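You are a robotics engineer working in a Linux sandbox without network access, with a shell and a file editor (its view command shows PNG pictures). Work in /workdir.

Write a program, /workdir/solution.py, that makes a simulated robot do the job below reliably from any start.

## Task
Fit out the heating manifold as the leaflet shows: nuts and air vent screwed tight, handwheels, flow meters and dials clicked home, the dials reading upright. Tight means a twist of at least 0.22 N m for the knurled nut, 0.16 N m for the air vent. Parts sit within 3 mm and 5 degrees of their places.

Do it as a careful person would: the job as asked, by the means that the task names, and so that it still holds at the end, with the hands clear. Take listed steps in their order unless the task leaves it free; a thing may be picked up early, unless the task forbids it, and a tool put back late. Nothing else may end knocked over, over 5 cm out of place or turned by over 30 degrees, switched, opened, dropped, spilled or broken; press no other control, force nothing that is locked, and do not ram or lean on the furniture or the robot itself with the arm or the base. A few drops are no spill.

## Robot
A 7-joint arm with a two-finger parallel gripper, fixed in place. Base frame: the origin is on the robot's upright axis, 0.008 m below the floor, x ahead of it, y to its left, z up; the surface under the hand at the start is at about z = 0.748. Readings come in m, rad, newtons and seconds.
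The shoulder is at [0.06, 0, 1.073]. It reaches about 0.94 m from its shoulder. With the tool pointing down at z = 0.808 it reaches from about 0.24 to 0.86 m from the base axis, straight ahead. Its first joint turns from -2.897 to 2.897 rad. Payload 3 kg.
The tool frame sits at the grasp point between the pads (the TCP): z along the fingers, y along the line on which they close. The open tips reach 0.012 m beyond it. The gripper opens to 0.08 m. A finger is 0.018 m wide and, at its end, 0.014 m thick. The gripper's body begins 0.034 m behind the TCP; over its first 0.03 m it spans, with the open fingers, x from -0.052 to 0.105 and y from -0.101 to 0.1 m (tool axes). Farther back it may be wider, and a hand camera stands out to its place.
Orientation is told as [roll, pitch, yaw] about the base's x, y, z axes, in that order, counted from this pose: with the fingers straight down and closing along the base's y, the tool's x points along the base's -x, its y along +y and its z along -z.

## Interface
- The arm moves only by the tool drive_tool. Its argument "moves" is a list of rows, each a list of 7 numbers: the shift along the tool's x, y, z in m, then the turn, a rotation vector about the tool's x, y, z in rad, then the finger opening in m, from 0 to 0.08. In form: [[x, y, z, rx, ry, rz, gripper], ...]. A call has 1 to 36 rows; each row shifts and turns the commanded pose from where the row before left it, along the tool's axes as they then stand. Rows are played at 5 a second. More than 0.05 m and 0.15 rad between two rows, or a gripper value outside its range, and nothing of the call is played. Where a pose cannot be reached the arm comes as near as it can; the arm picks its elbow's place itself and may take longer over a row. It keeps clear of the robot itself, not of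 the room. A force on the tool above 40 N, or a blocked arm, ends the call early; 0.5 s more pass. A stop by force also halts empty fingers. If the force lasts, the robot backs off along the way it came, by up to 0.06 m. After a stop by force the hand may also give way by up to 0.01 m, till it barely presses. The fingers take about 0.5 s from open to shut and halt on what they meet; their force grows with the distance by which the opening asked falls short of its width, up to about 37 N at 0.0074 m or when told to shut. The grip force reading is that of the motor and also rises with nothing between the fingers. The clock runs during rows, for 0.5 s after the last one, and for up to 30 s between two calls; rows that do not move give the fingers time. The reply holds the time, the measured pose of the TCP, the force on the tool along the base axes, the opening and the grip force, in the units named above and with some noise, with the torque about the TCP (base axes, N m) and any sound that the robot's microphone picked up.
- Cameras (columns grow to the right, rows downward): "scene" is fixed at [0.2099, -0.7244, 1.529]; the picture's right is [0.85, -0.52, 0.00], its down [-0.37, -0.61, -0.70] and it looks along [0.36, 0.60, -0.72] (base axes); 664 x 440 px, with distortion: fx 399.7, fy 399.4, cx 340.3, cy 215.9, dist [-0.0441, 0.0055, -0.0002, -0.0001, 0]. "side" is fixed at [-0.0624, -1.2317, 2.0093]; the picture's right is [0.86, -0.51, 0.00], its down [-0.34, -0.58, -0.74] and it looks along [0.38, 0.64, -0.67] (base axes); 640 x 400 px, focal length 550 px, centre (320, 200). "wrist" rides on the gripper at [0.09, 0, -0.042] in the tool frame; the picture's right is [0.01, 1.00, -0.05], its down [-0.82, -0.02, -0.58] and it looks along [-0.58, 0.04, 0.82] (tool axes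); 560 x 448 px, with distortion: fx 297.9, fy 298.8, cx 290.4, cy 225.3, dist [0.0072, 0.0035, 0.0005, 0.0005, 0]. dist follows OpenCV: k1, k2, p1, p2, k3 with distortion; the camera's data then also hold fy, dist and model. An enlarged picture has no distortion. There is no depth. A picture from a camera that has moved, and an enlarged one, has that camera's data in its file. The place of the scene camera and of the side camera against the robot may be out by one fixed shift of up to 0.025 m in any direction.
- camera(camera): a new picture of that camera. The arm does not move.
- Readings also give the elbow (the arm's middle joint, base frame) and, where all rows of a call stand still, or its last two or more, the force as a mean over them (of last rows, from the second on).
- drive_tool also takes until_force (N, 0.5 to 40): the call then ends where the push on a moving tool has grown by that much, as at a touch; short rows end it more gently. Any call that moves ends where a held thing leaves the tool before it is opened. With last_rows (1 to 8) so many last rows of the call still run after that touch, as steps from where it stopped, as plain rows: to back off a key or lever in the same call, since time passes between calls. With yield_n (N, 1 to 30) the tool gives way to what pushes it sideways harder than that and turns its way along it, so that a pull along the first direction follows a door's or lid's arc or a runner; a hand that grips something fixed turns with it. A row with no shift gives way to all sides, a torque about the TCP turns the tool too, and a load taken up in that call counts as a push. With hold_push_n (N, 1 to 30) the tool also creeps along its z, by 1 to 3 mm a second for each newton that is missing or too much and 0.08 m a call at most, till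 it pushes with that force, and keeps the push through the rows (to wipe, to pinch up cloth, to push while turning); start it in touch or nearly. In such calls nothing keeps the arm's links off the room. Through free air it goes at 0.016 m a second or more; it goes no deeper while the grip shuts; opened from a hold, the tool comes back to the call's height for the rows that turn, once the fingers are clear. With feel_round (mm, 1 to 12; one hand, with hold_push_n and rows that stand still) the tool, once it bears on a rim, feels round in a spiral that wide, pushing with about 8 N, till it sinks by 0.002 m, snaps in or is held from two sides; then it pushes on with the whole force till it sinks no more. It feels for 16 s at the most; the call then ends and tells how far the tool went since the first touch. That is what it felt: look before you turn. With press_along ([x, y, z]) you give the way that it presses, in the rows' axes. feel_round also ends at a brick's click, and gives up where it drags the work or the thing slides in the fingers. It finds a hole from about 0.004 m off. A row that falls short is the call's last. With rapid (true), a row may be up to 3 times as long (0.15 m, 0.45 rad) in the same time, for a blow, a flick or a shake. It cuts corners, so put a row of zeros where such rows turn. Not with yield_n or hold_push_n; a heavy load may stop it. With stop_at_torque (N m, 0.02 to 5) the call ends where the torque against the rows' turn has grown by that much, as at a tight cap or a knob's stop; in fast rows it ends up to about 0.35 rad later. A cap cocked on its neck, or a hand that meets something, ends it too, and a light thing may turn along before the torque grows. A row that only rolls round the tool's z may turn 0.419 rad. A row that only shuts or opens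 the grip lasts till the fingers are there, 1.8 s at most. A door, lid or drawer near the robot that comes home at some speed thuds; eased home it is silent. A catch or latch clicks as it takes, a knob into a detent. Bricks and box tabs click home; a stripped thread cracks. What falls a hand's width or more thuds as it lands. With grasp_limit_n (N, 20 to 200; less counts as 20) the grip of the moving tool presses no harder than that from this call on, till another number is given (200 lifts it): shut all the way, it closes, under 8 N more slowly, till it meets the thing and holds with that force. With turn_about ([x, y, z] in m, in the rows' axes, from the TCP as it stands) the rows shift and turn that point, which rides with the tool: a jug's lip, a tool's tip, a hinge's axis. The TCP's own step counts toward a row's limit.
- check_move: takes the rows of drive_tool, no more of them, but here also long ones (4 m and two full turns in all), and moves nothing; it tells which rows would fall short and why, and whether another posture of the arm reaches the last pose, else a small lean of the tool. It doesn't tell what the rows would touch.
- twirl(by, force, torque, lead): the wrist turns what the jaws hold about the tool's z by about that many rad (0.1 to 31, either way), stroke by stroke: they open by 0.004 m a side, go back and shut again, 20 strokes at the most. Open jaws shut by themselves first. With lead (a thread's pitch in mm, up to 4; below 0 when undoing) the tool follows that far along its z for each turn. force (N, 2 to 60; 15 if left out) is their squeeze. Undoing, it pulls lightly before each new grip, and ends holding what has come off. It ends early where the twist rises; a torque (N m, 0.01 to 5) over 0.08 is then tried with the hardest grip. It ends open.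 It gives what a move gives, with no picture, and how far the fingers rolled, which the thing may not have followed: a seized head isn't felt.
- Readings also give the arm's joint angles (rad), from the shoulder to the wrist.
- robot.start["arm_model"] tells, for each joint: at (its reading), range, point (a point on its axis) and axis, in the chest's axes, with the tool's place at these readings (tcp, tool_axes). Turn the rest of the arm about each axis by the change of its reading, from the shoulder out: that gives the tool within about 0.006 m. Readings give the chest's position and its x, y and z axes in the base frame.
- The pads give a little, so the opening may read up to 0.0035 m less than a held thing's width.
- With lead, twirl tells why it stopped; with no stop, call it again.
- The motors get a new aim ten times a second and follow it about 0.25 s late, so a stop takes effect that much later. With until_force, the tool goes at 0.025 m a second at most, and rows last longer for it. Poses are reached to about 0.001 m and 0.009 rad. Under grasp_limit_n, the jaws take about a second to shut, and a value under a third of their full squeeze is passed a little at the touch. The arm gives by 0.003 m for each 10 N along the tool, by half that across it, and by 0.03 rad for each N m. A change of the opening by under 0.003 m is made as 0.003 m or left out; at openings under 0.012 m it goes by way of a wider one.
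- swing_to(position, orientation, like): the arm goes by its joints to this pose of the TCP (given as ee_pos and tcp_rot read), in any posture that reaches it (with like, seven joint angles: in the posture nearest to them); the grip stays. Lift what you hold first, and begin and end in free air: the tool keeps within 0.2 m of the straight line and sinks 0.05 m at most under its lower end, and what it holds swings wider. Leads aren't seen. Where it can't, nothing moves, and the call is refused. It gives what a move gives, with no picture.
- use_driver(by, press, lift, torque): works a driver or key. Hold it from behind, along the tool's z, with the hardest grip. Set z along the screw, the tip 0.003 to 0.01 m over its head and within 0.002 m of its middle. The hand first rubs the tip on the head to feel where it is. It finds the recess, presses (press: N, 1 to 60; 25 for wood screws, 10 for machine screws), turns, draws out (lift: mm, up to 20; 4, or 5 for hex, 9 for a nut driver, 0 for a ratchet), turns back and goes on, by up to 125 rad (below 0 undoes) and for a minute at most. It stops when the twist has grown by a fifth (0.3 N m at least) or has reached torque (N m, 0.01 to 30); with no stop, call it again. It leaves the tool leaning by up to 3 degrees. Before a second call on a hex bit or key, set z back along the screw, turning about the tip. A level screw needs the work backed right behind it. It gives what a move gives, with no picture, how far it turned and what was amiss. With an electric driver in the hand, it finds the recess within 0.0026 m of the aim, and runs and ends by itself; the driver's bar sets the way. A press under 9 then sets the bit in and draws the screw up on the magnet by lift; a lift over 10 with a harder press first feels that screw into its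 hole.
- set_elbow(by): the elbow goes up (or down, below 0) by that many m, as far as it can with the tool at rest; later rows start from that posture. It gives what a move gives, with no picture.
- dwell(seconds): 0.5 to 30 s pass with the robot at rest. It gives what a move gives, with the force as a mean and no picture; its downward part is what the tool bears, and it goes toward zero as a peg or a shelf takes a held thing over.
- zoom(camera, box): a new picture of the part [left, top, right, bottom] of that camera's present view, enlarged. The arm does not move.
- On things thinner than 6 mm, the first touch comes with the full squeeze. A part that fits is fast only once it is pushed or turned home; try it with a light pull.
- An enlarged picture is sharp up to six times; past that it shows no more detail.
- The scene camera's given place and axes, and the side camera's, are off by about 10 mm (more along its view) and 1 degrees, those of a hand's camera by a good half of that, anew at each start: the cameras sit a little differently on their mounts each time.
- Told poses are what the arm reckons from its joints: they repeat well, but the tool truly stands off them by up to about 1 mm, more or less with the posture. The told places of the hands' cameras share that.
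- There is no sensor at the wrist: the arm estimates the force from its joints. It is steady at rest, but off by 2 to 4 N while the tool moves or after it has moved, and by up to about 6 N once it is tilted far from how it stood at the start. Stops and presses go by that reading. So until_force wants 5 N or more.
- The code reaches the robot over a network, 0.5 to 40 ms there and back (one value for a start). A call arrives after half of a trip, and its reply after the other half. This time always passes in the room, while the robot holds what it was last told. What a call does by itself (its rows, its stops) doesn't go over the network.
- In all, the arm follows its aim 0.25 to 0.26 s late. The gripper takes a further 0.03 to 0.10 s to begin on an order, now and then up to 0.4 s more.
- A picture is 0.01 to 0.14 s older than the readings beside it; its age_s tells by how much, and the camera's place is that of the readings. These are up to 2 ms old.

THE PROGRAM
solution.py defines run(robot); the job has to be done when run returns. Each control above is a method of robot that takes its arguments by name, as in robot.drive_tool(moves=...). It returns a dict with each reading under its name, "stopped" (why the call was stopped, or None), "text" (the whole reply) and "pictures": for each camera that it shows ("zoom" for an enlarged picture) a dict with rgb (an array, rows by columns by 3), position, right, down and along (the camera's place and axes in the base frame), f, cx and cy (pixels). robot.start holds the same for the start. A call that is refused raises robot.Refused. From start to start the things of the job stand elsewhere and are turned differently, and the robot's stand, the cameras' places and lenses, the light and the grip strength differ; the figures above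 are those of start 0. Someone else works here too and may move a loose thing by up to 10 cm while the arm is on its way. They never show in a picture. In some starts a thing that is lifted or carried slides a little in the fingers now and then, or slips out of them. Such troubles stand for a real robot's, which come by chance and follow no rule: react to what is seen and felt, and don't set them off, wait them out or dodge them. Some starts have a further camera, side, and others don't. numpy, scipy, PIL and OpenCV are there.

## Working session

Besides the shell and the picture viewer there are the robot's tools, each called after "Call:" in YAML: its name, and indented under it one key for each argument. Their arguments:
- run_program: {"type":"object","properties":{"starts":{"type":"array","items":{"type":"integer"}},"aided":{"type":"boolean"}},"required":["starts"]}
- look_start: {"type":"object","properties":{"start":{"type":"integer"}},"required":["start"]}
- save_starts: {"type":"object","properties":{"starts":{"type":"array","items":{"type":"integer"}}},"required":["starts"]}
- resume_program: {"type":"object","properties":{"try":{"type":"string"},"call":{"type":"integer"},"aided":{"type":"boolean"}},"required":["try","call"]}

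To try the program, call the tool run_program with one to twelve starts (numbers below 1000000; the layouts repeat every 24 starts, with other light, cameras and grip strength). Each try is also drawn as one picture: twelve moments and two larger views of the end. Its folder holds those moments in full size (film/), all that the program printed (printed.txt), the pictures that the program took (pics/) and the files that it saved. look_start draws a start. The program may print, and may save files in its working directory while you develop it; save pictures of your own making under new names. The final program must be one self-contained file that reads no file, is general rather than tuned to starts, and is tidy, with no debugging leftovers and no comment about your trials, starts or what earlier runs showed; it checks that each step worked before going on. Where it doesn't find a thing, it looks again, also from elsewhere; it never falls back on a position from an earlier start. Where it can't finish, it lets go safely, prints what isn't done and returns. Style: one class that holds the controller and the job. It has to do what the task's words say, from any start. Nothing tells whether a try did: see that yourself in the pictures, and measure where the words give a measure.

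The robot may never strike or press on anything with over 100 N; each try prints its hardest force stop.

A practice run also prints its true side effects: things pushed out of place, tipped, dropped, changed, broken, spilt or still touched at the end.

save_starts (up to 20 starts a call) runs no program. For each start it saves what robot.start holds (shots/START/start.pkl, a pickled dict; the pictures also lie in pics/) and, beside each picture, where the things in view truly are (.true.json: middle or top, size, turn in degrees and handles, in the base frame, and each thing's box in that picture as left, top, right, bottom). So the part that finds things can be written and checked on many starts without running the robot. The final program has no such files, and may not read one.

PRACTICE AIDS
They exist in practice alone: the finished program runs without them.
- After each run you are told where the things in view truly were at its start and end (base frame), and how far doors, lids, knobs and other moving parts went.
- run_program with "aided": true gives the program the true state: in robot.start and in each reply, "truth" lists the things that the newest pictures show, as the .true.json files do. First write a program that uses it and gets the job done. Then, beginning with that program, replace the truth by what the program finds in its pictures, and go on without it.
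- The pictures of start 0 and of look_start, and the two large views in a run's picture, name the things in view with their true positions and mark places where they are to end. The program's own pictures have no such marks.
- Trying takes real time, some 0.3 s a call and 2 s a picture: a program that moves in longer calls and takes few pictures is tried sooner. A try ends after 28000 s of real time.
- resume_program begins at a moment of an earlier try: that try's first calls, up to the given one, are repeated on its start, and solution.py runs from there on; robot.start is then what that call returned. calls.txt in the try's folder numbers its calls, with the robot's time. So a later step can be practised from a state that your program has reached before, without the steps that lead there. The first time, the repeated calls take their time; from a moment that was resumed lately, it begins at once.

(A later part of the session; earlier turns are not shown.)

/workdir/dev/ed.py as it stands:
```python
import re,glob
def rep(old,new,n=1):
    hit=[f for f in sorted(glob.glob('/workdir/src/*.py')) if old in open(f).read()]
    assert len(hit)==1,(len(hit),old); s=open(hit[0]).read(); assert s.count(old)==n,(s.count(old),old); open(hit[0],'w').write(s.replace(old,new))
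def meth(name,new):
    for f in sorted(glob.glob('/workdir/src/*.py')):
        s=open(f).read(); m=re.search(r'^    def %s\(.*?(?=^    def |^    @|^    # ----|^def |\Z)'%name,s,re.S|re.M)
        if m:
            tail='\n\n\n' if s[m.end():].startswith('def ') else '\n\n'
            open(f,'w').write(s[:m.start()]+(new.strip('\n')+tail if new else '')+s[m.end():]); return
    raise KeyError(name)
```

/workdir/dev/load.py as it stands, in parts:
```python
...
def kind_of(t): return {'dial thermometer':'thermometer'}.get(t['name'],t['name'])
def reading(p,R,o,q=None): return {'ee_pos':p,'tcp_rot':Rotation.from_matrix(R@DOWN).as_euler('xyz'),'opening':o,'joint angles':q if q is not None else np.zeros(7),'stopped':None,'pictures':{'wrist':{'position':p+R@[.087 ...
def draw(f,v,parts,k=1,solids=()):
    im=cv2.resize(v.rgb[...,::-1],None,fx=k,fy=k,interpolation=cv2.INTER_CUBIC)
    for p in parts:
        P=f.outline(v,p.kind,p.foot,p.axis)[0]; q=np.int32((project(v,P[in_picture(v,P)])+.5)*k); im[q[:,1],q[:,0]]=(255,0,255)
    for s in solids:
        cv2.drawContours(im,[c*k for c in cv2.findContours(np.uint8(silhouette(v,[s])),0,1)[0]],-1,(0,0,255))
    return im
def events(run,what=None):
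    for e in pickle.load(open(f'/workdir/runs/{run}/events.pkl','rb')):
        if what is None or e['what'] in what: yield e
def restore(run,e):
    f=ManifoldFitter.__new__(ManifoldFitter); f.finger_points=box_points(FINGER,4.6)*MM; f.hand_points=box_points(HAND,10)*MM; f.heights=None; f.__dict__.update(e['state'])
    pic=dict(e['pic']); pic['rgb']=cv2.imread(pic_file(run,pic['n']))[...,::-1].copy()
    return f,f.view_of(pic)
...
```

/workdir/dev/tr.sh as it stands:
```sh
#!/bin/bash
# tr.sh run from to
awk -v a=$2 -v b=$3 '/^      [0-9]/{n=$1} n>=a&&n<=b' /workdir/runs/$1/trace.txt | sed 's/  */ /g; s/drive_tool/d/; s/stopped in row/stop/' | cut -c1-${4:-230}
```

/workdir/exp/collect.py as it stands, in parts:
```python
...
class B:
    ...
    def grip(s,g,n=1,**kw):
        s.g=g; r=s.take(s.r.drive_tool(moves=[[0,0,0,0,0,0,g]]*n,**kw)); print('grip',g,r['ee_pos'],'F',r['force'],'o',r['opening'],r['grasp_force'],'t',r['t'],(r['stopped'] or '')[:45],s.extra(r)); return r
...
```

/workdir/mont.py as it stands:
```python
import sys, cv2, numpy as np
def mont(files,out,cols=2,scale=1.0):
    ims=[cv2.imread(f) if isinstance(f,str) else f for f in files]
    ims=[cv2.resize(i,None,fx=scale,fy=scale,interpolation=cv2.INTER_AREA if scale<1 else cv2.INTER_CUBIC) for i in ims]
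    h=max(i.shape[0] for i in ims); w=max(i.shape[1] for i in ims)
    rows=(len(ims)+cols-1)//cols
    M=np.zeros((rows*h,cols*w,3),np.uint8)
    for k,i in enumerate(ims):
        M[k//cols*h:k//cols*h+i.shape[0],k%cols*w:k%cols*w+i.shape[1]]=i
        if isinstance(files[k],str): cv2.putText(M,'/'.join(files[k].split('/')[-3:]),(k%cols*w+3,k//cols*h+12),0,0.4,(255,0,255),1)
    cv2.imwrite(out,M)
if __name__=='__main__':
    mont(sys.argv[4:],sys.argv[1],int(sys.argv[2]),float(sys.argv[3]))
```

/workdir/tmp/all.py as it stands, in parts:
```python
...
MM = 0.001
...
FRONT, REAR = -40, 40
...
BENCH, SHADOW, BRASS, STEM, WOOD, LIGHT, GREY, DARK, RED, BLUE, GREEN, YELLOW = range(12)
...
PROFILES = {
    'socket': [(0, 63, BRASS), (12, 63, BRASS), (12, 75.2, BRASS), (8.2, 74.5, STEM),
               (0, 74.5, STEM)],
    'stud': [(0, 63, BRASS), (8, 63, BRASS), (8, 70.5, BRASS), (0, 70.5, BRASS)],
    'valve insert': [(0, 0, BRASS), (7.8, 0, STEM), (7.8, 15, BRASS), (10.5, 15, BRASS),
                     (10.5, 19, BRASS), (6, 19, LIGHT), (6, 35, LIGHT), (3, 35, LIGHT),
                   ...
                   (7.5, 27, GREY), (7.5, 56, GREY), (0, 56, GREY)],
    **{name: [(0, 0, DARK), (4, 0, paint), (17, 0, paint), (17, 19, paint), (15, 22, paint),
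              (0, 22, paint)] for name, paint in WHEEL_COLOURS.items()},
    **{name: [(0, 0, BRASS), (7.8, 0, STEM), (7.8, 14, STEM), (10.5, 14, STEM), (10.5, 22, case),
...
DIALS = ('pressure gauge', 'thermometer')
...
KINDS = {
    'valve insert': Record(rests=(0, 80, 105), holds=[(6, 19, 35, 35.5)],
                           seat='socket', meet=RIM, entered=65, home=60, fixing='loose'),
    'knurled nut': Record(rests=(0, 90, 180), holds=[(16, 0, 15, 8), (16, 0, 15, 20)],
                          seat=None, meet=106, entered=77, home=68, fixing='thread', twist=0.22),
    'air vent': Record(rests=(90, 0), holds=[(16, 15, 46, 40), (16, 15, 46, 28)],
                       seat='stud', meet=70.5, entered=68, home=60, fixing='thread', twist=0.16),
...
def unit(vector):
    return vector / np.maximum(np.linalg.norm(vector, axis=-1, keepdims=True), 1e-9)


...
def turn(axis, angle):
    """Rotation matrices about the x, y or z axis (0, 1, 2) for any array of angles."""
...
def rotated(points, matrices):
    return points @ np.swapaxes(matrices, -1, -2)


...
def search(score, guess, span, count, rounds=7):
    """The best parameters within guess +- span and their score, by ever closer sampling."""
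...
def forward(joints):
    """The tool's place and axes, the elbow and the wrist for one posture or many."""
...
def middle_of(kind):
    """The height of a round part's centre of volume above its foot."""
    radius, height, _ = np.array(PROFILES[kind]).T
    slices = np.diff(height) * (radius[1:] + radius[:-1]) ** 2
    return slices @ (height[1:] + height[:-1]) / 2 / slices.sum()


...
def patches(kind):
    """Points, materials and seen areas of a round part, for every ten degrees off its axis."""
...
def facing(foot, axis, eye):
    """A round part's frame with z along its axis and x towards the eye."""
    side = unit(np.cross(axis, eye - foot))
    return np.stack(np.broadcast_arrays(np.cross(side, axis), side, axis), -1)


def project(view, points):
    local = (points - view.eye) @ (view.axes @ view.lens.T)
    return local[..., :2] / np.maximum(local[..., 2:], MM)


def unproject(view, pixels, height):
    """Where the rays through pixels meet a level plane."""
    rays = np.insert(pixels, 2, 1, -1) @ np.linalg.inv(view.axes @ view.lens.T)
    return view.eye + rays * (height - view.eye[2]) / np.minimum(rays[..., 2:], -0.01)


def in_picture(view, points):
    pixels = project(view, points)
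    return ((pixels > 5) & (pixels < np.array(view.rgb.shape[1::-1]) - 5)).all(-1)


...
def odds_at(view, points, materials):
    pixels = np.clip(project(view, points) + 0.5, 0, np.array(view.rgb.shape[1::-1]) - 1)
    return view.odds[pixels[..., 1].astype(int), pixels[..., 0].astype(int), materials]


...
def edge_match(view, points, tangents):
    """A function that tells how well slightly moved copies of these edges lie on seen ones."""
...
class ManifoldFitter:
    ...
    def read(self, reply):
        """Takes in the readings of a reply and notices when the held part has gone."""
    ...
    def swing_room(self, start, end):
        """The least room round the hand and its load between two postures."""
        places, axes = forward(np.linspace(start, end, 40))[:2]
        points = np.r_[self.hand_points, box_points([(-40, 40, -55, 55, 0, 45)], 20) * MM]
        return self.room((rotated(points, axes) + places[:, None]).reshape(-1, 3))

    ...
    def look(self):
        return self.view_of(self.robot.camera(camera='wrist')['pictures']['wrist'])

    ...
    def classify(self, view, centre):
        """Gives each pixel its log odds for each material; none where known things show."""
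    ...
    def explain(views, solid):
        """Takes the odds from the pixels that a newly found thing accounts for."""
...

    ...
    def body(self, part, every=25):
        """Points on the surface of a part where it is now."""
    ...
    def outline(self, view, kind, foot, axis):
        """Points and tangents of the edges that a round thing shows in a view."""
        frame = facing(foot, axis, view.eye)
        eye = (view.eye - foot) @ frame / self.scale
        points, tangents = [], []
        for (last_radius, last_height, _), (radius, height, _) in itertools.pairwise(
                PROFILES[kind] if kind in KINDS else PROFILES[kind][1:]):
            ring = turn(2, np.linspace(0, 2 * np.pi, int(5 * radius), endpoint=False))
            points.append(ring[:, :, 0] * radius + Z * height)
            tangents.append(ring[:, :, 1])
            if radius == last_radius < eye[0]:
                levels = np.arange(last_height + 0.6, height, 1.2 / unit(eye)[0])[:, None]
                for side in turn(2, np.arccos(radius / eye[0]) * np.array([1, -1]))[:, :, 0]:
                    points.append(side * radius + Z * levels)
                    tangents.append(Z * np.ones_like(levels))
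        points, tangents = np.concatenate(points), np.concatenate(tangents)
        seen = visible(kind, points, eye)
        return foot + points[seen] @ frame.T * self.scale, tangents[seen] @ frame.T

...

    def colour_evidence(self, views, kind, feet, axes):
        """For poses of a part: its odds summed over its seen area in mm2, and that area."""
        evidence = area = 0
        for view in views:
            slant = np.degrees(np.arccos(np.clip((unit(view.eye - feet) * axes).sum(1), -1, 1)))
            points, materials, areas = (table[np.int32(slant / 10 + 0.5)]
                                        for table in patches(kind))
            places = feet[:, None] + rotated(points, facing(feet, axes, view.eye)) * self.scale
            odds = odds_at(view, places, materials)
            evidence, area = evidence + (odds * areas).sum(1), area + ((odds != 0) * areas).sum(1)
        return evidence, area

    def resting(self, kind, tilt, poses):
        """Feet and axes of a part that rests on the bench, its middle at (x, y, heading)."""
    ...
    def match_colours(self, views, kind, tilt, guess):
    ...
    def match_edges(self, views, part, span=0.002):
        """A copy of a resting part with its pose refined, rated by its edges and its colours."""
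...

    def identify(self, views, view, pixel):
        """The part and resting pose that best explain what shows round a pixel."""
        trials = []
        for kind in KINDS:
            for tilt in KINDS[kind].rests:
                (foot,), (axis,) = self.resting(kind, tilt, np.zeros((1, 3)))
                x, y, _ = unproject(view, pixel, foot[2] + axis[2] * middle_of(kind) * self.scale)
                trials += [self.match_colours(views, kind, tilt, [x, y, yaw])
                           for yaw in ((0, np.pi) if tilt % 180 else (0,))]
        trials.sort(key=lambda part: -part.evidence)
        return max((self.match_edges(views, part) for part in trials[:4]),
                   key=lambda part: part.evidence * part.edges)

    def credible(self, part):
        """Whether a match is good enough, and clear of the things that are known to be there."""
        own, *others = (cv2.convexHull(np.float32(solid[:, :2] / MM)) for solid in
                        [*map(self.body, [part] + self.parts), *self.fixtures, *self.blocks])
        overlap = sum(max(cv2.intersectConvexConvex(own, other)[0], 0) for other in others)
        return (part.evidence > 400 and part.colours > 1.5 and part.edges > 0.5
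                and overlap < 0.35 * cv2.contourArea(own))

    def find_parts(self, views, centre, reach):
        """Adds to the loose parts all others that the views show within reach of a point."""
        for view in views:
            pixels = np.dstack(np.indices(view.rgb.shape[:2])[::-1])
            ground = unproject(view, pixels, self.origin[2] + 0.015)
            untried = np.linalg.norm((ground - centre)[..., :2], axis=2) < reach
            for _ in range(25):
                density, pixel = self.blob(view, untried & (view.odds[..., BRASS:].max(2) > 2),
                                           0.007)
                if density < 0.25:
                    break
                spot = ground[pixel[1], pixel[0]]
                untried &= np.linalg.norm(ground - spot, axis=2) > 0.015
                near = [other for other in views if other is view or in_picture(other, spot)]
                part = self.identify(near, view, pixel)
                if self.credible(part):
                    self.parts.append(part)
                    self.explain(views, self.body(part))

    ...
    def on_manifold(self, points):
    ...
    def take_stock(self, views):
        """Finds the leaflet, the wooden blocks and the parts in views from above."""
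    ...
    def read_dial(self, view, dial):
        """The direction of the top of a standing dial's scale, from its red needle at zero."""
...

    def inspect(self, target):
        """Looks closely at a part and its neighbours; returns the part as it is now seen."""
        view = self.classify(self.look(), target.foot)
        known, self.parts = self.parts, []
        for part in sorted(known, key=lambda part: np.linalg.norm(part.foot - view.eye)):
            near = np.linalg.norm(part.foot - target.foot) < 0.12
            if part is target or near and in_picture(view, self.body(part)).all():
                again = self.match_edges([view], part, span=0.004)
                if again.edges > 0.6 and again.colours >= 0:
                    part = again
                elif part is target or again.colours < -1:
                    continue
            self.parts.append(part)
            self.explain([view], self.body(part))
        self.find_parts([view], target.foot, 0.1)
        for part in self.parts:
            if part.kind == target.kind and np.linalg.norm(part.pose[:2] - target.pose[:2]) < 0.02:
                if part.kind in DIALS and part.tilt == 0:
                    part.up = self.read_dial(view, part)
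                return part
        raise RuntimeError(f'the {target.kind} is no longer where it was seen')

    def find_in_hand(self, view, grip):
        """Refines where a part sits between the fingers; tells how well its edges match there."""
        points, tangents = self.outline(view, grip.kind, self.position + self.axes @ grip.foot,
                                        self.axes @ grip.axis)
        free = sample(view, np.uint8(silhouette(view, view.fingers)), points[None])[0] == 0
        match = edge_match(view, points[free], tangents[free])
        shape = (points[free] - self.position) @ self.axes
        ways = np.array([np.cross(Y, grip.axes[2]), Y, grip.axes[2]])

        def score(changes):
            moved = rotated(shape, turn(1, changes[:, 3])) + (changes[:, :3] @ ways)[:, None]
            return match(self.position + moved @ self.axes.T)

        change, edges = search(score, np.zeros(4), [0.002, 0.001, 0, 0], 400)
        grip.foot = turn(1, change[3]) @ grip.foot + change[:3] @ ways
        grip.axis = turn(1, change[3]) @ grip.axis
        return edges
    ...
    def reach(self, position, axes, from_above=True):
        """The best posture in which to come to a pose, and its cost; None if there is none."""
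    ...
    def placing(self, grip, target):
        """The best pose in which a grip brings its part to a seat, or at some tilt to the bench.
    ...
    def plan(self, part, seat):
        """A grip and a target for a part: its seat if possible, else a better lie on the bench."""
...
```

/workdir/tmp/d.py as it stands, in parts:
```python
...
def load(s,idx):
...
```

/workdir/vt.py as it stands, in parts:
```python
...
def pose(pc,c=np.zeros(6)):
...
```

```bash
cd /workdir && for a in "73 264 270" "73 301 308" "7 251 256" "7 369 374"; do set -- $a; echo == $a; dev/tr.sh 015_start$1 $2 $3 110 | grep -v err; done; grep -E "plan flow" runs/015_start{73,7}/trace.txt | cut -d: -f2; python - <<'E'
exec(open('/workdir/dev/load.py').read())
L=[]
for run,ns in (('015_start9',(148,162,175)),('015_start5',None)):
    for e in events(run,['inspect']):
        n=e['pic']['n']; t=e['state']['target']
        if ns and n in ns or not ns and t.kind[:3] in('yel',) and 279<n<345:
            f,v=restore(run,e); c=np.int32(project(v,t.foot+t.axis*.02)); im=np.pad(v.rgb[...,::-1],((100,100),(100,100),(0,0)))[c[1]:c[1]+200,c[0]:c[0]+200]; L.append(im); print(run,n,t.kind,t.tilt)
mont(L,'tmp/a.png',5,1.5)
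E
```

```text
== 73 264 270
 264 1073.0 d 4 [ 20.7 6.2 14.4 -4.3 -175.7 7.5] > [ 871.9 -203.9 846.7] F [-0.8, -1.0, 1.3] Mz 0.14 o 0.0206 
 265 1076.9 d 17 [-35.4 -11.6 75.6 0. 0. 0. ] 10 > [ 872.3 -203.8 762.8] F [0.1, -1.5, 0.9] Mz 0.1 o 0.0206 0.
 266 1078.0 d 2 [0. 0. 0. 0. 0. 0.] > [ 872.2 -203.8 762.6] F [-0.1, -1.7, 1.0] Mz 0.08 o 0.0126 27.2 
 267 1080.5 d 10 [ 73.6 23.6 -157.3 0. 0. 0. ] > [ 871.9 -203.9 937.7] F [0.5, -0.8, 1.0] Mz 0.01 o 0.0128 26.
 seat None feels 0 [390.6 258.7 202.7]
 TROUBLE the arm found no free way
 268 1083.9 swing_to [0.03, 0.57, 0.35, 1.69, -0.43, 0.93, -1.95] 0.03 > [706. 199.1 923.2] F [0.7, -2.8, -0.1
 269 1086.3 swing_to [0.67, 0.17, 0.16, 2.18, -0.25, 1.22, -0.66] 0.01 > [401.5 317.6 937.9] F [1.1, -1.2, -0.
 270 1088.8 d 10 [-63.1 -20.6 134.7 0. 0. 0. ] > [401.4 317.6 787.5] F [0.7, -1.2, 0.3] Mz -0.01 o 0.0126 27.2
== 73 301 308
 301 1150.2 swing_to [0.86, -0.1, 0.0, 2.2, -0.44, 1.44, -0.51] 0.03 > [ 407.8 273.5 1064.2] F [0.6, -0.4, 0.2
 302 1154.2 swing_to [-0.18, 0.34, 0.73, 2.19, 1.05, 0.66, -2.0] 0.0 > [528.1 360.9 943.2] F [0.0, -1.1, 0.4] 
 REFUSED swing_to it found no way there; nothing moved
 REFUSED swing_to it found no way there; nothing moved
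 305 1156.1 swing_to [0.44, -0.1, 0.0, 2.2, 1.05, 0.66, -2.0] 0.02 > [ 577.3 302.6 1138.8] F [-0.4, -0.3, 0.3]
 REFUSED swing_to it found no way there; nothing moved
 seat None feels 0 [-182.8 -21.7 381.3]
 TROUBLE the arm found no free way
 307 1159.7 swing_to [1.44, 0.29, -0.5, 2.13, -0.43, 1.35, -0.61] 0.04 > [397.1 318.3 937.8] F [-0.6, -0.6, -0
 308 1162.2 d 10 [-108.1 0. 108.1 0. 0. 0. ] > [397.5 318.3 785.5] F [0.4, -1.6, -1.1] Mz 0.15 o 0.013 26.8 
== 7 251 256
 251 910.7 d 5 [ 38.6 6. -14.4 -0.1 0. -0.2] > [ 502.4 -280.5 844.2] F [-0.8, 0.3, -2.5] Mz 0.24 o 0.0285 0.1 
 252 915.0 d 19 [31.4 0. 86.2 0. 0. 0. ] 10 > [ 502.4 -280.4 752.5] F [0.4, 1.0, 0.4] Mz 0.18 o 0.0285 0.0 
 253 916.1 d 2 [0. 0. 0. 0. 0. 0.] > [ 502.4 -280.4 752.5] F [0.4, 0.9, 0.4] Mz 0.17 o 0.0133 28.2 
 254 918.6 d 10 [ -61.4 0.2 -167.8 0. 0. 0. ] > [ 502.7 -280.3 931.3] F [0.2, -0.1, -0.3] Mz 0.07 o 0.0133 27.
 seat None feels 0 [ 421.6 -170.2 199.5]
 TROUBLE the arm found no free way
 255 921.6 swing_to [0.55, 0.2, 0.46, 2.18, -0.26, 1.12, -3.42] 0.04 > [341.8 396. 931.3] F [-0.2, 0.3, 0.4] M
 256 924.9 d 10 [ 52.3 -1.3 144.2 0. 0. 0. ] > [339.6 397.2 777.8] F [0.3, -1.4, 0.1] Mz 0.28 o 0.0133 27.6 
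== 7 369 374
 369 1143.3 d 5 [34.5 6.3 29.1 0.2 0. -0.2] > [333.6 389.3 833.7] F [-1.5, 0.0, -1.0] Mz 0.34 o 0.0289 0.1 
 370 1147.2 d 17 [-52.1 0. 62.1 0. 0. 0. ] 10 > [333.5 389.5 753. ] F [-0.2, -0.9, 1.6] Mz 0.08 o 0.0289 0.0 
 371 1148.3 d 2 [0. 0. 0. 0. 0. 0.] > [333.7 389.4 753.1] F [-1.3, -1.4, 1.2] Mz 0.32 o 0.0137 28.1 
 372 1150.8 d 10 [ 114.2 -0.5 -136.5 0. 0. 0. ] > [333.3 389.7 931. ] F [-0.1, -1.1, -1.0] Mz 0.29 o 0.0137 27
 seat None feels 0 [-211.7 -242.4 198.7]
 TROUBLE the arm found no free way
 373 1151.9 swing_to [1.49, 0.35, -0.42, 2.02, -0.24, 1.4, -0.5] 0.05 > [336.5 389.2 931.3] F [-1.3, -2.2, -0.
 374 1154.4 d 10 [-98.2 0. 117.1 0. 0. 0. ] > [335.7 388.6 777.8] F [0.9, -0.9, 1.0] Mz 0.16 o 0.0137 27.7 
   plan flow meter [138.1 201.7  16.2] room 2 pitch 22 level 44 to seat
   plan flow meter [390.8 259.   16.2] room 2 pitch 26 level 44 to seat
   plan flow meter [-176.2 -220.3   16.2] room 3 pitch 45 level 44 to seat
   plan flow meter [-177.2 -216.9   16.2] room 3 pitch 45 level 44 to seat
   plan flow meter [-177.1 -226.9   16.2] room 3 pitch 50 level 44 to seat
   plan flow meter [424.  199.7  16.2] room 2 pitch 25 level 22 to None
   plan flow meter [-228.  -220.4   16.2] room 3 pitch 20 level 44 to seat
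   plan flow meter [ 421.5 -170.4   16.2] room 3 pitch 20 level 53 to seat
   plan flow meter [-210.1 -242.4   16.2] room 3 pitch 40 level 44 to seat
   plan flow meter [-210.3 -239.2   16.2] room 3 pitch 40 level 44 to seat
   plan flow meter [-209.1 -240.6   16.2] room 3 pitch 40 level 44 to seat
   plan flow meter [-211.4 -242.5   16.2] room 3 pitch 40 level 44 to seat
   plan flow meter [-209.7 -236.5   16.2] room 3 pitch 40 level 44 to seat
015_start9 148 air vent 90
015_start9 162 air vent 90
015_start9 175 air vent 0
015_start5 299 yellow handwheel 0
015_start5 337 yellow handwheel 180
```

View /workdir/tmp/a.png

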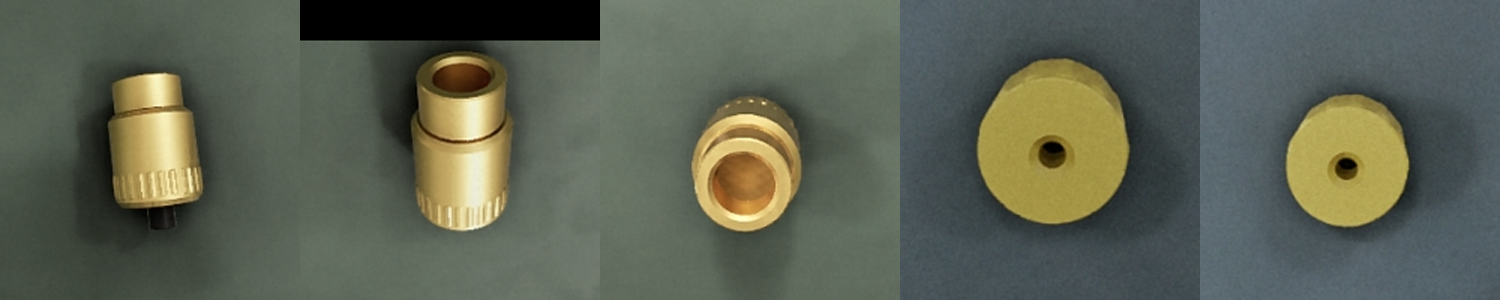

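```bash
cd /workdir && cat > dev/t_alt.py <<'E'
exec(open('/workdir/dev/load.py').read())
def alts(f,v,t):
    out=[]
    for tilt in {'air vent':(90,0,180)}.get(t.kind,KINDS[t.kind].rests):
        (foot,), (axis,) = f.resting(t.kind, tilt, np.zeros((1, 3)))
        x,y,_=unproject(v,project(v,t.foot+t.axis*middle_of(t.kind)*f.scale),foot[2]+axis[2]*middle_of(t.kind)*f.scale)
        for yaw in ((t.pose[2],t.pose[2]+np.pi) if tilt%180 else (0,)):
            out.append(f.match_edges([v],f.match_colours([v],t.kind,tilt,[x,y,yaw]),span=.004))
    return out
for run in sys.argv[1:]:
    R=[]
    for e in events(run,['inspect']):
        f,v=restore(run,e); t=e['state']['target']; f.classify(v,t.foot)
        A=sorted(alts(f,v,t),key=lambda p:-p.edges)
        R.append(f"{e['pic']['n']}{t.kind[:3]}{t.tilt}:"+','.join(f"{p.tilt}{'r' if p.tilt%180 and np.cos(p.pose[2]-t.pose[2])<0 else ''}={p.edges*100:.0f}/{p.colours*10:.0f}" for p in A[:2]))
    print(run,' '.join(R),flush=True)
E
python dev/t_alt.py 015_start5 015_start9 & python dev/t_alt.py 015_start0 015_start73 011_start49 >/tmp/o2; wait; cat /tmp/o2
```

```text
015_start5 46val0:0=112/35,105=52/11 61val0:0=94/30,105=72/28 76val0:0=118/37,80r=50/-1 91knu0:0=127/44,180=79/37 117knu0:0=123/43,180=79/36 134knu0:0=125/43,180=78/36 151knu0:0=126/46,180=78/35 164knu0:0=126/42,180=78/33 182air90:90=110/27,90r=73/26 196air0:0=95/30,180=66/27 216blu0:0=103/41,180=93/37 232gre0:0=108/46,180=99/43 258gre0:0=108/44,180=97/41 274yel0:180=104/46,0=104/50 299yel0:180=130/46,0=72/47 337yel180:180=136/47,0=81/48 350yel180:180=132/47,0=81/48 363yel180:180=131/47,0=82/48 376yel180:180=131/47,0=81/48 389yel180:180=133/47,0=82/48 417yel180:180=131/47,0=81/48 445yel180:180=131/47,0=78/47 458yel180:180=135/47,0=82/48 471yel180:180=131/47,0=80/48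 484yel180:180=129/47,0=77/48
015_start9 46val0:0=122/35,105=59/6 61val0:0=123/35,105=59/7 76val0:0=118/30,105=67/19 91knu0:0=139/41,180=84/35 111knu0:0=135/41,180=81/32 128knu0:0=136/41,180=81/34 148air90:90r=110/42,0=79/32 162air90:90r=108/36,90=88/26 175air0:180=123/39,0=90/35
015_start0 46val0:0=129/41,80r=53/5 61val0:0=124/40,80r=58/4 87val0:0=132/42,80=65/14 92val0:0=129/40,80=65/-6 107val105:105=87/37,80=85/30 135val105:105=95/40,80r=75/25 148val105:105=92/36,80r=74/28 161val105:105=91/38,80=72/32 174val105:105=95/37,80r=74/31 187val105:105=89/30,80r=80/14 200val105:105=92/38,80=73/31 213val105:105=97/36,80r=77/31 240val105:105=89/37,80=81/20 253val105:80=85/25,105=85/38 266val105:105=88/40,80=81/22 279val105:105=88/39,80=81/24
015_start73 45val0:0=98/31,105=76/29 61val0:0=114/27,105=79/30 78val0:0=117/34,80r=55/-1 94knu0:0=132/45,180=81/38 112knu0:0=129/45,180=80/38 139knu0:0=127/46,180=79/38 159air90:90=103/38,90r=88/36 178air0:0=105/40,180=76/36 195blu0:0=119/44,180=118/40 212gre0:0=121/46,180=114/43 228yel0:180=126/44,0=114/48 245flo99:99=97/27,99r=95/17 263flo99:99=97/40,0=76/15 296flo99:99=98/38,99r=86/2 333flo99:99=99/39,0=84/3 370flo99:99=100/39,0=84/4 392flo99:99=93/39,0=82/3 406flo99:99=93/23,99r=78/2 424pre0:0=118/53,58r=82/34 441the0:0=90/64,58r=55/59 447the0:0=97/64,58=63/64
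011_start49 45pre0:0=124/46,58r=84/26 86the0:0=96/58,58=61/59 113the58:58=98/58,0=78/41 127the0:0=95/61,58=56/60
```

```bash
cd /workdir && cat > /tmp/q.py <<'E'
exec(open('/workdir/dev/load.py').read())
for run,n,x in (('015_start7',250,-60),('015_start7',368,-60),('015_start73',245,-60),('015_start73',263,0),('015_start73',296,0),('015_start73',370,0),('015_start73',406,60)):
    e=[e for e in events(run,['inspect']) if e['pic']['n']==n][0]; f,v=restore(run,e); p=f.target; f.tried=[]
    pl=f.plan(p,f.on_manifold([x,FRONT,59])); pc=f.placing(pl.grip,pl.target)
    print(n,'lean %.0f'%np.degrees(np.arctan2(pl.grip.axis[0],-pl.grip.axis[2])),'z',pc.axes[:,2]@f.frame,'from',pl.grip.reach.posture,'to',pc.posture,f.swing_room(pc.posture,pc.posture),'minz %.2f'%(forward(np.linspace(pl.grip.reach.posture,pc.posture,30))[0][:,2].min()-f.origin[2]))
E
python /tmp/q.py
```

```text
250 lean 79 z [ 0.63  0.75 -0.19] from [-0.34  0.3  -0.21  2.01  0.    1.18 -3.33] to [ 2.11  1.18 -1.37  2.46 -0.7   0.39 -0.88] 5 minz 0.06
368 lean -59 z [ 0.55  0.66 -0.52] from [ 1.34  0.35 -0.27  1.99 -0.24  1.44 -0.41] to [ 2.14  1.08 -1.43  2.52  0.14  0.28  1.39] 5 minz 0.06
245 lean 79 z [ 0.63  0.75 -0.19] from [-0.56  0.71  0.63  1.63 -0.17  0.66 -0.4 ] to [ 1.95  1.16 -1.4   2.39 -0.96  0.3  -0.72] 5 minz -0.09
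263 lean -64 z [ 0.57 -0.15 -0.81] from [-0.64  1.01  0.57  1.23 -0.65  0.43 -3.24] to [ 1.32  0.24 -0.49  2.15 -0.24  1.32 -0.72] 5 minz 0.13
296 lean -54 z [-0.52  0.62 -0.59] from [ 1.18  0.31 -0.25  2.06 -0.42  1.43 -0.53] to [-1.18  0.77  1.43  2.18  2.54 -0.12 -3.48] 5 minz 0.10
370 lean -54 z [-0.52  0.62 -0.59] from [ 1.11  0.31 -0.18  2.04 -0.41  1.45 -0.5 ] to [-1.18  0.77  1.43  2.18  2.54 -0.12 -3.48] 5 minz 0.11
406 lean 79 z [-0.63  0.75 -0.19] from [ 0.4  -0.14  0.28  2.67  0.7   0.48 -1.48] to [ 0.66  0.26 -0.77  2.52  2.16  1.26  0.47] 5 minz 0.16
```

```bash
cd /workdir && dev/tr.sh 015_start5 197 209 210 | grep -v err | sed 's/8 5 \[[^]]*\]//'; cat > dev/t_slide.py <<'E'
exec(open('/workdir/dev/load.py').read())
for run in sys.argv[1:]:
    R=[]
    for e in events(run,['enter']):
        s=e['state']; g=s['held']; H=PROFILES[g.kind][-1][1]; mid=s['position']+s['axes']@(g.foot+g.axis*H/2*s['scale'])
        T=[t for t in e['truth'] or [] if kind_of(t)==g.kind]
        if not T: R.append(g.kind[:3]+'?'); continue
        t=min(T,key=lambda t:np.linalg.norm(t['centre']-mid)); d=(t['centre']-mid)@s['axes']*1000
        R.append(g.kind[:3]+(str(np.int32(np.round(d))).replace('  ',' ') if np.abs(d).max()<50 else '?'))
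    print(run,*R)
E
python dev/t_slide.py 015_start{5,0,7,73} 011_start{24,49}
```

```text
 197 705.2 d 6 [51.9 3.2 -0.2 0. 0. 0. ] > [387.5 319.6 854.2] F [0.4, -0.7, -1.5] Mz 0.03 o 0.0481 0.1 
 198 708.5 d 14 [ 0. 0. 66.6 0. 0. 0. ] 10 > [387.8 319.8 788. ] F [0.1, -0.5, 1.2] Mz 0.18 o 0.0481 0.0 
 199 709.7 d 2 [0. 0. 0. 0. 0. 0.] > [387.7 319.8 788. ] F [0.1, -0.4, 1.1] Mz 0.16 o 0.0322 43.5 
 200 712.0 d 9 [ -0.3 0. -153.7 0. 0. 0. ] > [387.9 319.7 941.5] F [1.1, 0.4, -1.6] Mz 0.03 o 0.0322 43.1 
 201 714.2 swing_to [-0.04, 0.4, -0.0, 1.86, 0.0, 0.87, -0.14] 0.01 > [695.2 -29.7 941.4] F [-0.9, 0.0, -1.9] Mz 0.18 o 0.0322 43.2 
 202 715.8 d 5 [-0.1 1.2 59.8 0. 0. 0. ] > [694.4 -27.1 881.5] F [0.0, -0.3, -0.1] Mz 0.35 o 0.0322 43.1 
 203 715.8 camera wrist >
 204 717.4 d 5 [-0.5 -1.7 15.5 0. 0. 0. ] > [695.2 -28.8 865.7] F [0.7, -1.4, -0.8] Mz 0.02 o 0.0322 42.8 
 205 719.0 d 8 [ 0. 0. 17. 0. 0. 0.] 7 > [695.2 -28.6 858.2] F [1.0, -0.8, 0.6] Mz 0.08 o 0.0322 43.1 stop 5: the force on the tool changed by as much a 
 foot [122.1 40.3 68. ] True
 206 736.1 d 5 [0 0 0 0 0 0]  > [695.1 -28.5 858.2] F [-6.4, -7.5, 9.8] Mz 0.16 o 0.0322 43.3 {'the tool went since the first touch': [-0.00
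 207 741.3 d 5 [0 0 0 0 0 0]  > [695.1 -28.6 858.2] F [1.3, 0.1, -1.3] Mz 0.08 o 0.0322 42.8 stop 5: it sank and bears again, or is held from 
 208 758.4 d 5 [0 0 0 0 0 0]  > [695. -28.5 858.1] F [8.6, -2.8, 3.3] Mz 0.19 o 0.0322 42.2 {'the tool went since the first touch': [-0.0001, 
 seat [122.3 40.6 0. ] feels 3 [122.2 40.8 68. ]
 209 822.9 twirl 17 20 0.3 1.5 > [695.1 -28.5 854.5] F [1.5, -1.2, -1.3] Mz 0.15 o 0.0502 0.1 {'fingers rolled': 17.0, 'strokes': 7}
015_start5 val[0 0 0] val[-1 1 0] val[-1 1 1] knu[0 0 0] knu[0 0 0] knu[1 1 0] air[-1 0 3] blu[0 0 1] gre[0 0 0] yel[1 0 1]
015_start0 val[-1 0 1] val[0 1 0]
015_start7 val[-1 0 2] val[0 0 0] val[-1 0 0] knu[ 0 -1 0] knu[ 0 -1 1] knu[0 0 0] air[ 0 -1 1] blu[ 0 -1 1] gre[0 0 1] yel[1 0 1]
015_start73 val[-1 1 0] val[0 0 0] val[0 1 0] knu[0 1 1] knu[0 1 0] knu[0 0 0] air[0 0 1] blu[1 1 0] gre[0 0 1] yel[1 0 0] flo[0 0 0] flo[-1 0 -1] flo[1 0 1] pre[1 0 0] the[1 0 0]
011_start24 flo[1 0 0] flo[ 1 0 -1] flo[1 0 0] flo[1 0 0] flo[2 1 0] flo[2 0 0] flo[ 1 -1 1] flo[0 0 0]
011_start49 pre[0 1 0] pre[0 0 1] pre[0 0 1] pre[0 0 1] pre[1 1 1] pre[1 1 1] the[ 1 -1 1] the[ 0 -1 1] the[1 0 1] the[ 1 -1 1] the[ 1 -1 0] the[1 0 1]
```

```bash
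cd /workdir && python - <<'E'
exec(open('/workdir/dev/ed.py').read())
rep("""[(0, 0, DARK), (4, 0, paint), (17, 0, paint), (17, 19, paint), (15, 22, paint),
              (0, 22, paint)]""","""[(0, 2, DARK), (3.3, 2, paint), (5.4, 0, paint), (17, 0, paint), (17, 19, paint),
              (15, 22, paint), (0, 22, paint)]""")
rep("int(5 * radius), endpoint=False))","radius and int(3 * radius + 25), False))")
rep("Record(rests=(90, 0), holds","Record(rests=(90, 0, 180), holds")
meth('match_edges','''
    def match_edges(self, view, part):
        """A copy of a resting part with its pose refined, rated by its edges and its colours."""
        (foot,), (axis,) = self.resting(part.kind, part.tilt, part.pose[None])
        pivot = np.r_[part.pose[:2], 0]
        points, tangents = self.outline(view, part.kind, foot, axis)
        match = edge_match(view, points, tangents)

        def score(changes):
            shifts = (pivot + changes * [1, 1, 0])[:, None]
            return match(rotated(points - pivot, turn(2, changes[:, 2])) + shifts)

        swivel, count = (0.15, 1000) if part.tilt % 180 else (0, 400)
        change, edges = search(score, np.zeros(3), [0.004, 0.004, swivel], count)
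        feet, axes = self.resting(part.kind, part.tilt, (part.pose + change)[None])
        (evidence,), (area,) = self.colour_evidence([view], part.kind, feet, axes)
        return Record(kind=part.kind, tilt=part.tilt, pose=part.pose + change, foot=feet[0],
                      axis=axes[0], evidence=evidence, edges=edges, colours=evidence / (area + 50),
                      merit=evidence * edges ** 3)
''')
meth('identify','''
    def identify(self, view, pixel):
        """The part and resting pose that best explain what shows round a pixel."""
        trials = []
        for kind in KINDS:
            for tilt in KINDS[kind].rests:
                (foot,), (axis,) = self.resting(kind, tilt, np.zeros((1, 3)))
                x, y, _ = unproject(view, pixel, foot[2] + axis[2] * middle_of(kind) * self.scale)
                trials += [self.match_colours(view, kind, tilt, [x, y, yaw])
                           for yaw in ((0, np.pi) if tilt % 180 else (0,))]
        trials.sort(key=lambda part: -part.evidence)
        rivals = [part for part in trials[1:10] if part.evidence > 0.55 * trials[0].evidence]
        return max((self.match_edges(view, part) for part in trials[:1] + rivals),
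                   key=lambda part: part.merit)
''')
meth('colour_evidence','''
    def colour_evidence(self, view, kind, feet, axes):
        """For poses of a part: its odds summed over its seen area in mm2, and that area."""
        slant = np.degrees(np.arccos(np.clip((unit(view.eye - feet) * axes).sum(1), -1, 1)))
        points, materials, areas = (table[np.int32(slant / 10 + 0.5)] for table in patches(kind))
        places = feet[:, None] + rotated(points, facing(feet, axes, view.eye)) * self.scale
        odds = odds_at(view, places, materials)
        return (odds * areas).sum(1), ((odds != 0) * areas).sum(1)
''')
rep("self.colour_evidence([view], part.kind","self.colour_evidence(view, part.kind")
meth('match_colours','''
    def match_colours(self, view, kind, tilt, guess):
        def evidence(poses):
            return self.colour_evidence(view, kind, *self.resting(kind, tilt, poses))[0]

        span, count = (0.02, 250) if tilt % 180 else (0.012, 50)
        pose, weight = search(evidence, guess, [span, span, 1.5], count, rounds=5)
        return Record(kind=kind, tilt=tilt, pose=pose, evidence=weight)
''')
rep('''                near = [other for other in views if other is view or in_picture(other, spot)]
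                part = self.identify(near, view, pixel)
                if self.credible(part):
''','''                seen = [self.identify(other, project(other, spot)) for other in views
                        if other is view or in_picture(other, spot)]
                part = max(filter(self.credible, seen), key=lambda part: part.merit, default=None)
                if part:
''')
rep("part.edges > 0.5\n","part.edges > 0.7\n")
meth('inspect','''
    def inspect(self, target):
        """Looks closely at a part and its neighbours; returns the part as it is now seen."""
        view = self.classify(self.look(), target.foot)
        known, self.parts = [part for part in self.parts if part is not target], []
        for part in sorted(known, key=lambda part: np.linalg.norm(part.foot - view.eye)):
            near = np.linalg.norm(part.foot - target.foot) < 0.12
            if near and in_picture(view, self.body(part)).all():
                again = self.match_edges(view, part)
                if again.colours < -1:
                    continue
                part = again if self.credible(again) else part
            self.parts.append(part)
            self.explain([view], self.body(part))
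        self.find_parts([view], target.foot, 0.13)
        found = [part for part in self.parts
                 if part.kind == target.kind and in_picture(view, self.body(part)).all()]
        if not found:
            raise RuntimeError(f'the {target.kind} is no longer where it was seen')
        part = min(found, key=lambda part: np.linalg.norm(part.pose[:2] - target.pose[:2]))
        if part.kind in DIALS and part.tilt == 0:
            part.up = self.read_dial(view, part)
        return part
''')
meth('find_in_hand','')
E
cat > dev/t_stock.py <<'E'
exec(open('/workdir/dev/load.py').read())
# t_stock run[:call] ... : replays surveys and compares with the truth
L=[]
for a in sys.argv[1:]:
    run,*n=a.split(':'); EE=list(events(run,['survey']))
    for i in range(0,len(EE)-4,5):
        E=EE[i:i+5]; N=E[-1]['pic']['n']
        if n and str(N) not in n: continue
        R=[restore(run,e) for e in E]; f=R[-1][0]; V=[r[1] for r in R]; t0=time.time(); f.take_stock(V); out=[]
        T={tuple(t['centre']):kind_of(t) for e in E for t in e['truth'] or [] if kind_of(t) in KINDS and t['centre'][2]<f.origin[2]+.06}
        for p in f.parts:
            mid=p.foot+p.axis*PROFILES[p.kind][-1][1]/2*f.scale; c=[c for c in T if T[c]==p.kind and np.linalg.norm(c-mid)<.008]
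            if c: T.pop(c[0])
            if not c and E[0]['truth'] or p.tilt!=KINDS[p.kind].rests[0] or p.edges<.85: out.append(f"{'' if c else 'FALSE '}{p.kind[:3]}{p.tilt}{np.int32((p.foot-f.origin)@f.frame/MM)[:2]} {p.evidence:.0f} c{p.colours:.1f} e{p.edges:.2f};")
        print(run,N,'%.0fs'%(time.time()-t0),len(f.blocks),*out,*[f'MISS {k}{np.int32((c-f.origin)@f.frame/MM)}' for c,k in T.items()],flush=True)
        if n: L+=[draw(f,v,f.parts,1,f.blocks+f.fixtures[-1:]) for v in (V[1],V[0],V[4])]
if L: mont(L,'tmp/a.png',3,1)
E
python dev/t_stock.py 015_start4:35 015_start5:295 & python dev/t_stock.py 015_start0 >/tmp/o2; wait; cat /tmp/o2
```

```text
015_start4 35 29s 3
015_start5 295 26s 2 yel180[305 -69] 4992 c4.7 e1.33; FALSE pre58[ 111 -194] 1698 c4.3 e0.84; MISS thermometer[ 140 -188   19]
015_start0 36 40s 2
015_start0 83 36s 2 FALSE the58[-215 -110] 5545 c3.5 e0.84; val105[-353  -76] 2452 c3.7 e0.99; MISS pressure gauge[-200  -89   19]
015_start0 130 34s 2 FALSE the58[-174  -93] 7868 c5.3 e0.82; val105[-366 -168] 2415 c3.7 e0.96; MISS pressure gauge[-200  -89   19]
015_start0 235 29s 2 val105[ 241 -267] 2498 c3.8 e0.92;
```

View /workdir/tmp/a.png

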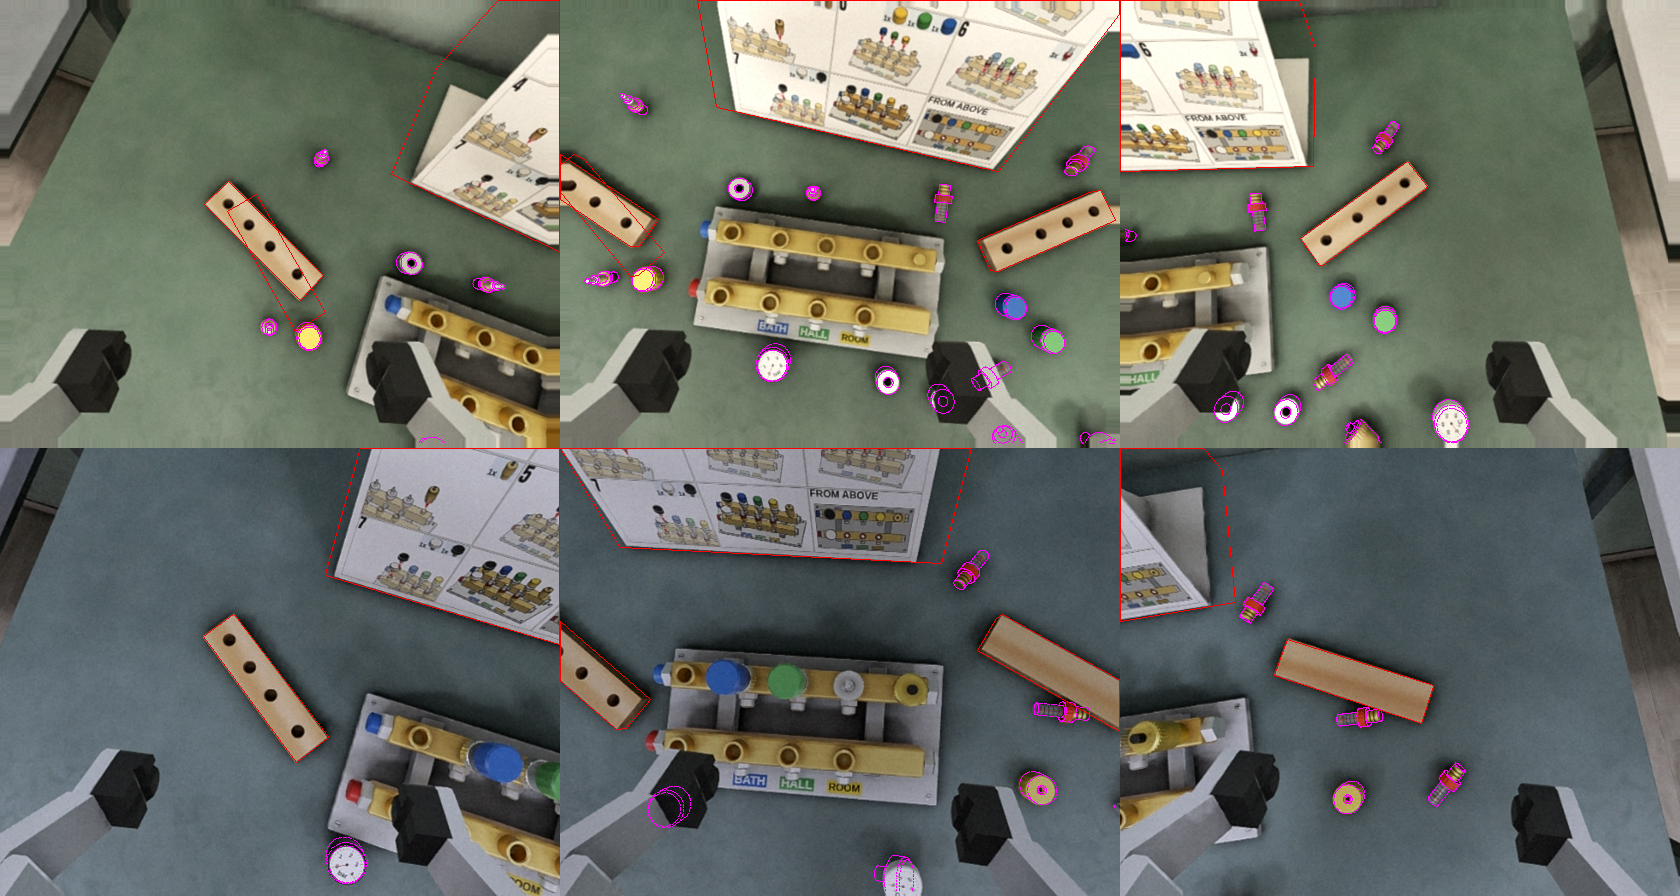

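```bash
cd /workdir && python - <<'E'
import json,glob
for d in sorted(glob.glob('shots/*'))[:14]:
    T=json.load(open(glob.glob(d+'/pics/*scene.true.json')[0])); T=T if isinstance(T,list) else T.get('things',T)
    print(d,[(t['name'][:5],t.get('size')) for t in T if t['name'] in('leaflet','air vent')])
E
```

```text
shots/0 [('air v', [0.032, 0.032, 0.055])]
shots/1 [('air v', [0.03, 0.03, 0.052])]
shots/10 [('air v', [0.032, 0.032, 0.055])]
shots/11 [('air v', [0.032, 0.032, 0.054])]
shots/2 [('air v', [0.034, 0.034, 0.058])]
shots/24 [('air v', [0.032, 0.032, 0.055])]
shots/25 [('air v', [0.03, 0.03, 0.052])]
shots/26 [('air v', [0.034, 0.034, 0.058])]
shots/27 [('air v', [0.033, 0.033, 0.057])]
shots/28 [('air v', [0.031, 0.031, 0.053])]
shots/29 [('air v', [0.033, 0.033, 0.057])]
shots/3 [('air v', [0.033, 0.033, 0.057])]
shots/30 [('air v', [0.031, 0.031, 0.053])]
shots/31 [('air v', [0.031, 0.031, 0.054])]
```

```bash
cd /workdir && cat > /tmp/q.py <<'E'
exec(open('/workdir/dev/load.py').read())
for run in [f'015_start{s}' for s in (0,73,4,5,7,9)]:
    E=list(events(run)); T=[t for e in E for t in e['truth'] or [] if t['name']=='leaflet']
    R=[restore(run,e) for e in events(run,['survey'])][:5]; f=R[-1][0]; V=[r[1] for r in R]
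    S=E[-1]['state']['fixtures'][-1]; ux=unit(S[1]-S[0]); uy=np.cross(Z,ux); mid=(S[0]+S[1])/2
    out=[]
    for side in (-1,1):
        best=None
        def pts(P):
            s=np.linspace(.005,.2,60); up=np.cos(P[:,2,None])*uy+np.sin(P[:,2,None])*Z
            return (mid+side*P[:,0,None]*ux+P[:,1,None]*uy)[:,None]+s[None,:,None]*up[:,None]
        g=np.array([.195,0,np.arctan2(263,190)]); p=pts(g[None])[0]; M=[edge_match(v,p,np.tile(unit(p[1]-p[0]),(60,1))) for v in V]
        b,sc=search(lambda P:sum(m(pts(P)) for m in M),g,[.035,0,.05],3000); out+=[b*[1000,1000,57.3],round(sc,1)]
    print(run,'scale %.3f'%(f.scale/MM),'fit w %.0f'%(np.linalg.norm(S[1]-S[0])*1000),*out,'w %.0f'%(out[0][0]+out[2][0]),T[0]['size'] if T else '')
E
python /tmp/q.py
```

```text
015_start0 scale 0.999 fit w 477 [214.52   0.    58.65] 2.5 [227.26   0.    57.03] 1.7 w 442 [0.442, 0.203, 0.279]
015_start73 scale 0.935 fit w 427 [196.93   0.    57.85] 2.1 [208.64   0.    58.54] 1.9 w 406 [0.4, 0.184, 0.253]
015_start4 scale 0.963 fit w 445 [190.75   0.    58.62] 3.0 [212.63   0.    58.63] 2.3 w 403 [0.403, 0.185, 0.254]
015_start5 scale 1.032 fit w 458 [216.92   0.    58.42] 2.7 [195.83   0.    58.38] 1.9 w 413 [0.41, 0.188, 0.259]
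015_start7 scale 0.973 fit w 457 [207.29   0.    58.53] 2.3 [222.74   0.    58.51] 2.4 w 430 [0.429, 0.197, 0.271]
015_start9 scale 0.922 fit w 460 [215.05   0.    55.91] 1.8 [200.56   0.    58.35] 3.4 w 416 [0.417, 0.191, 0.263]
```

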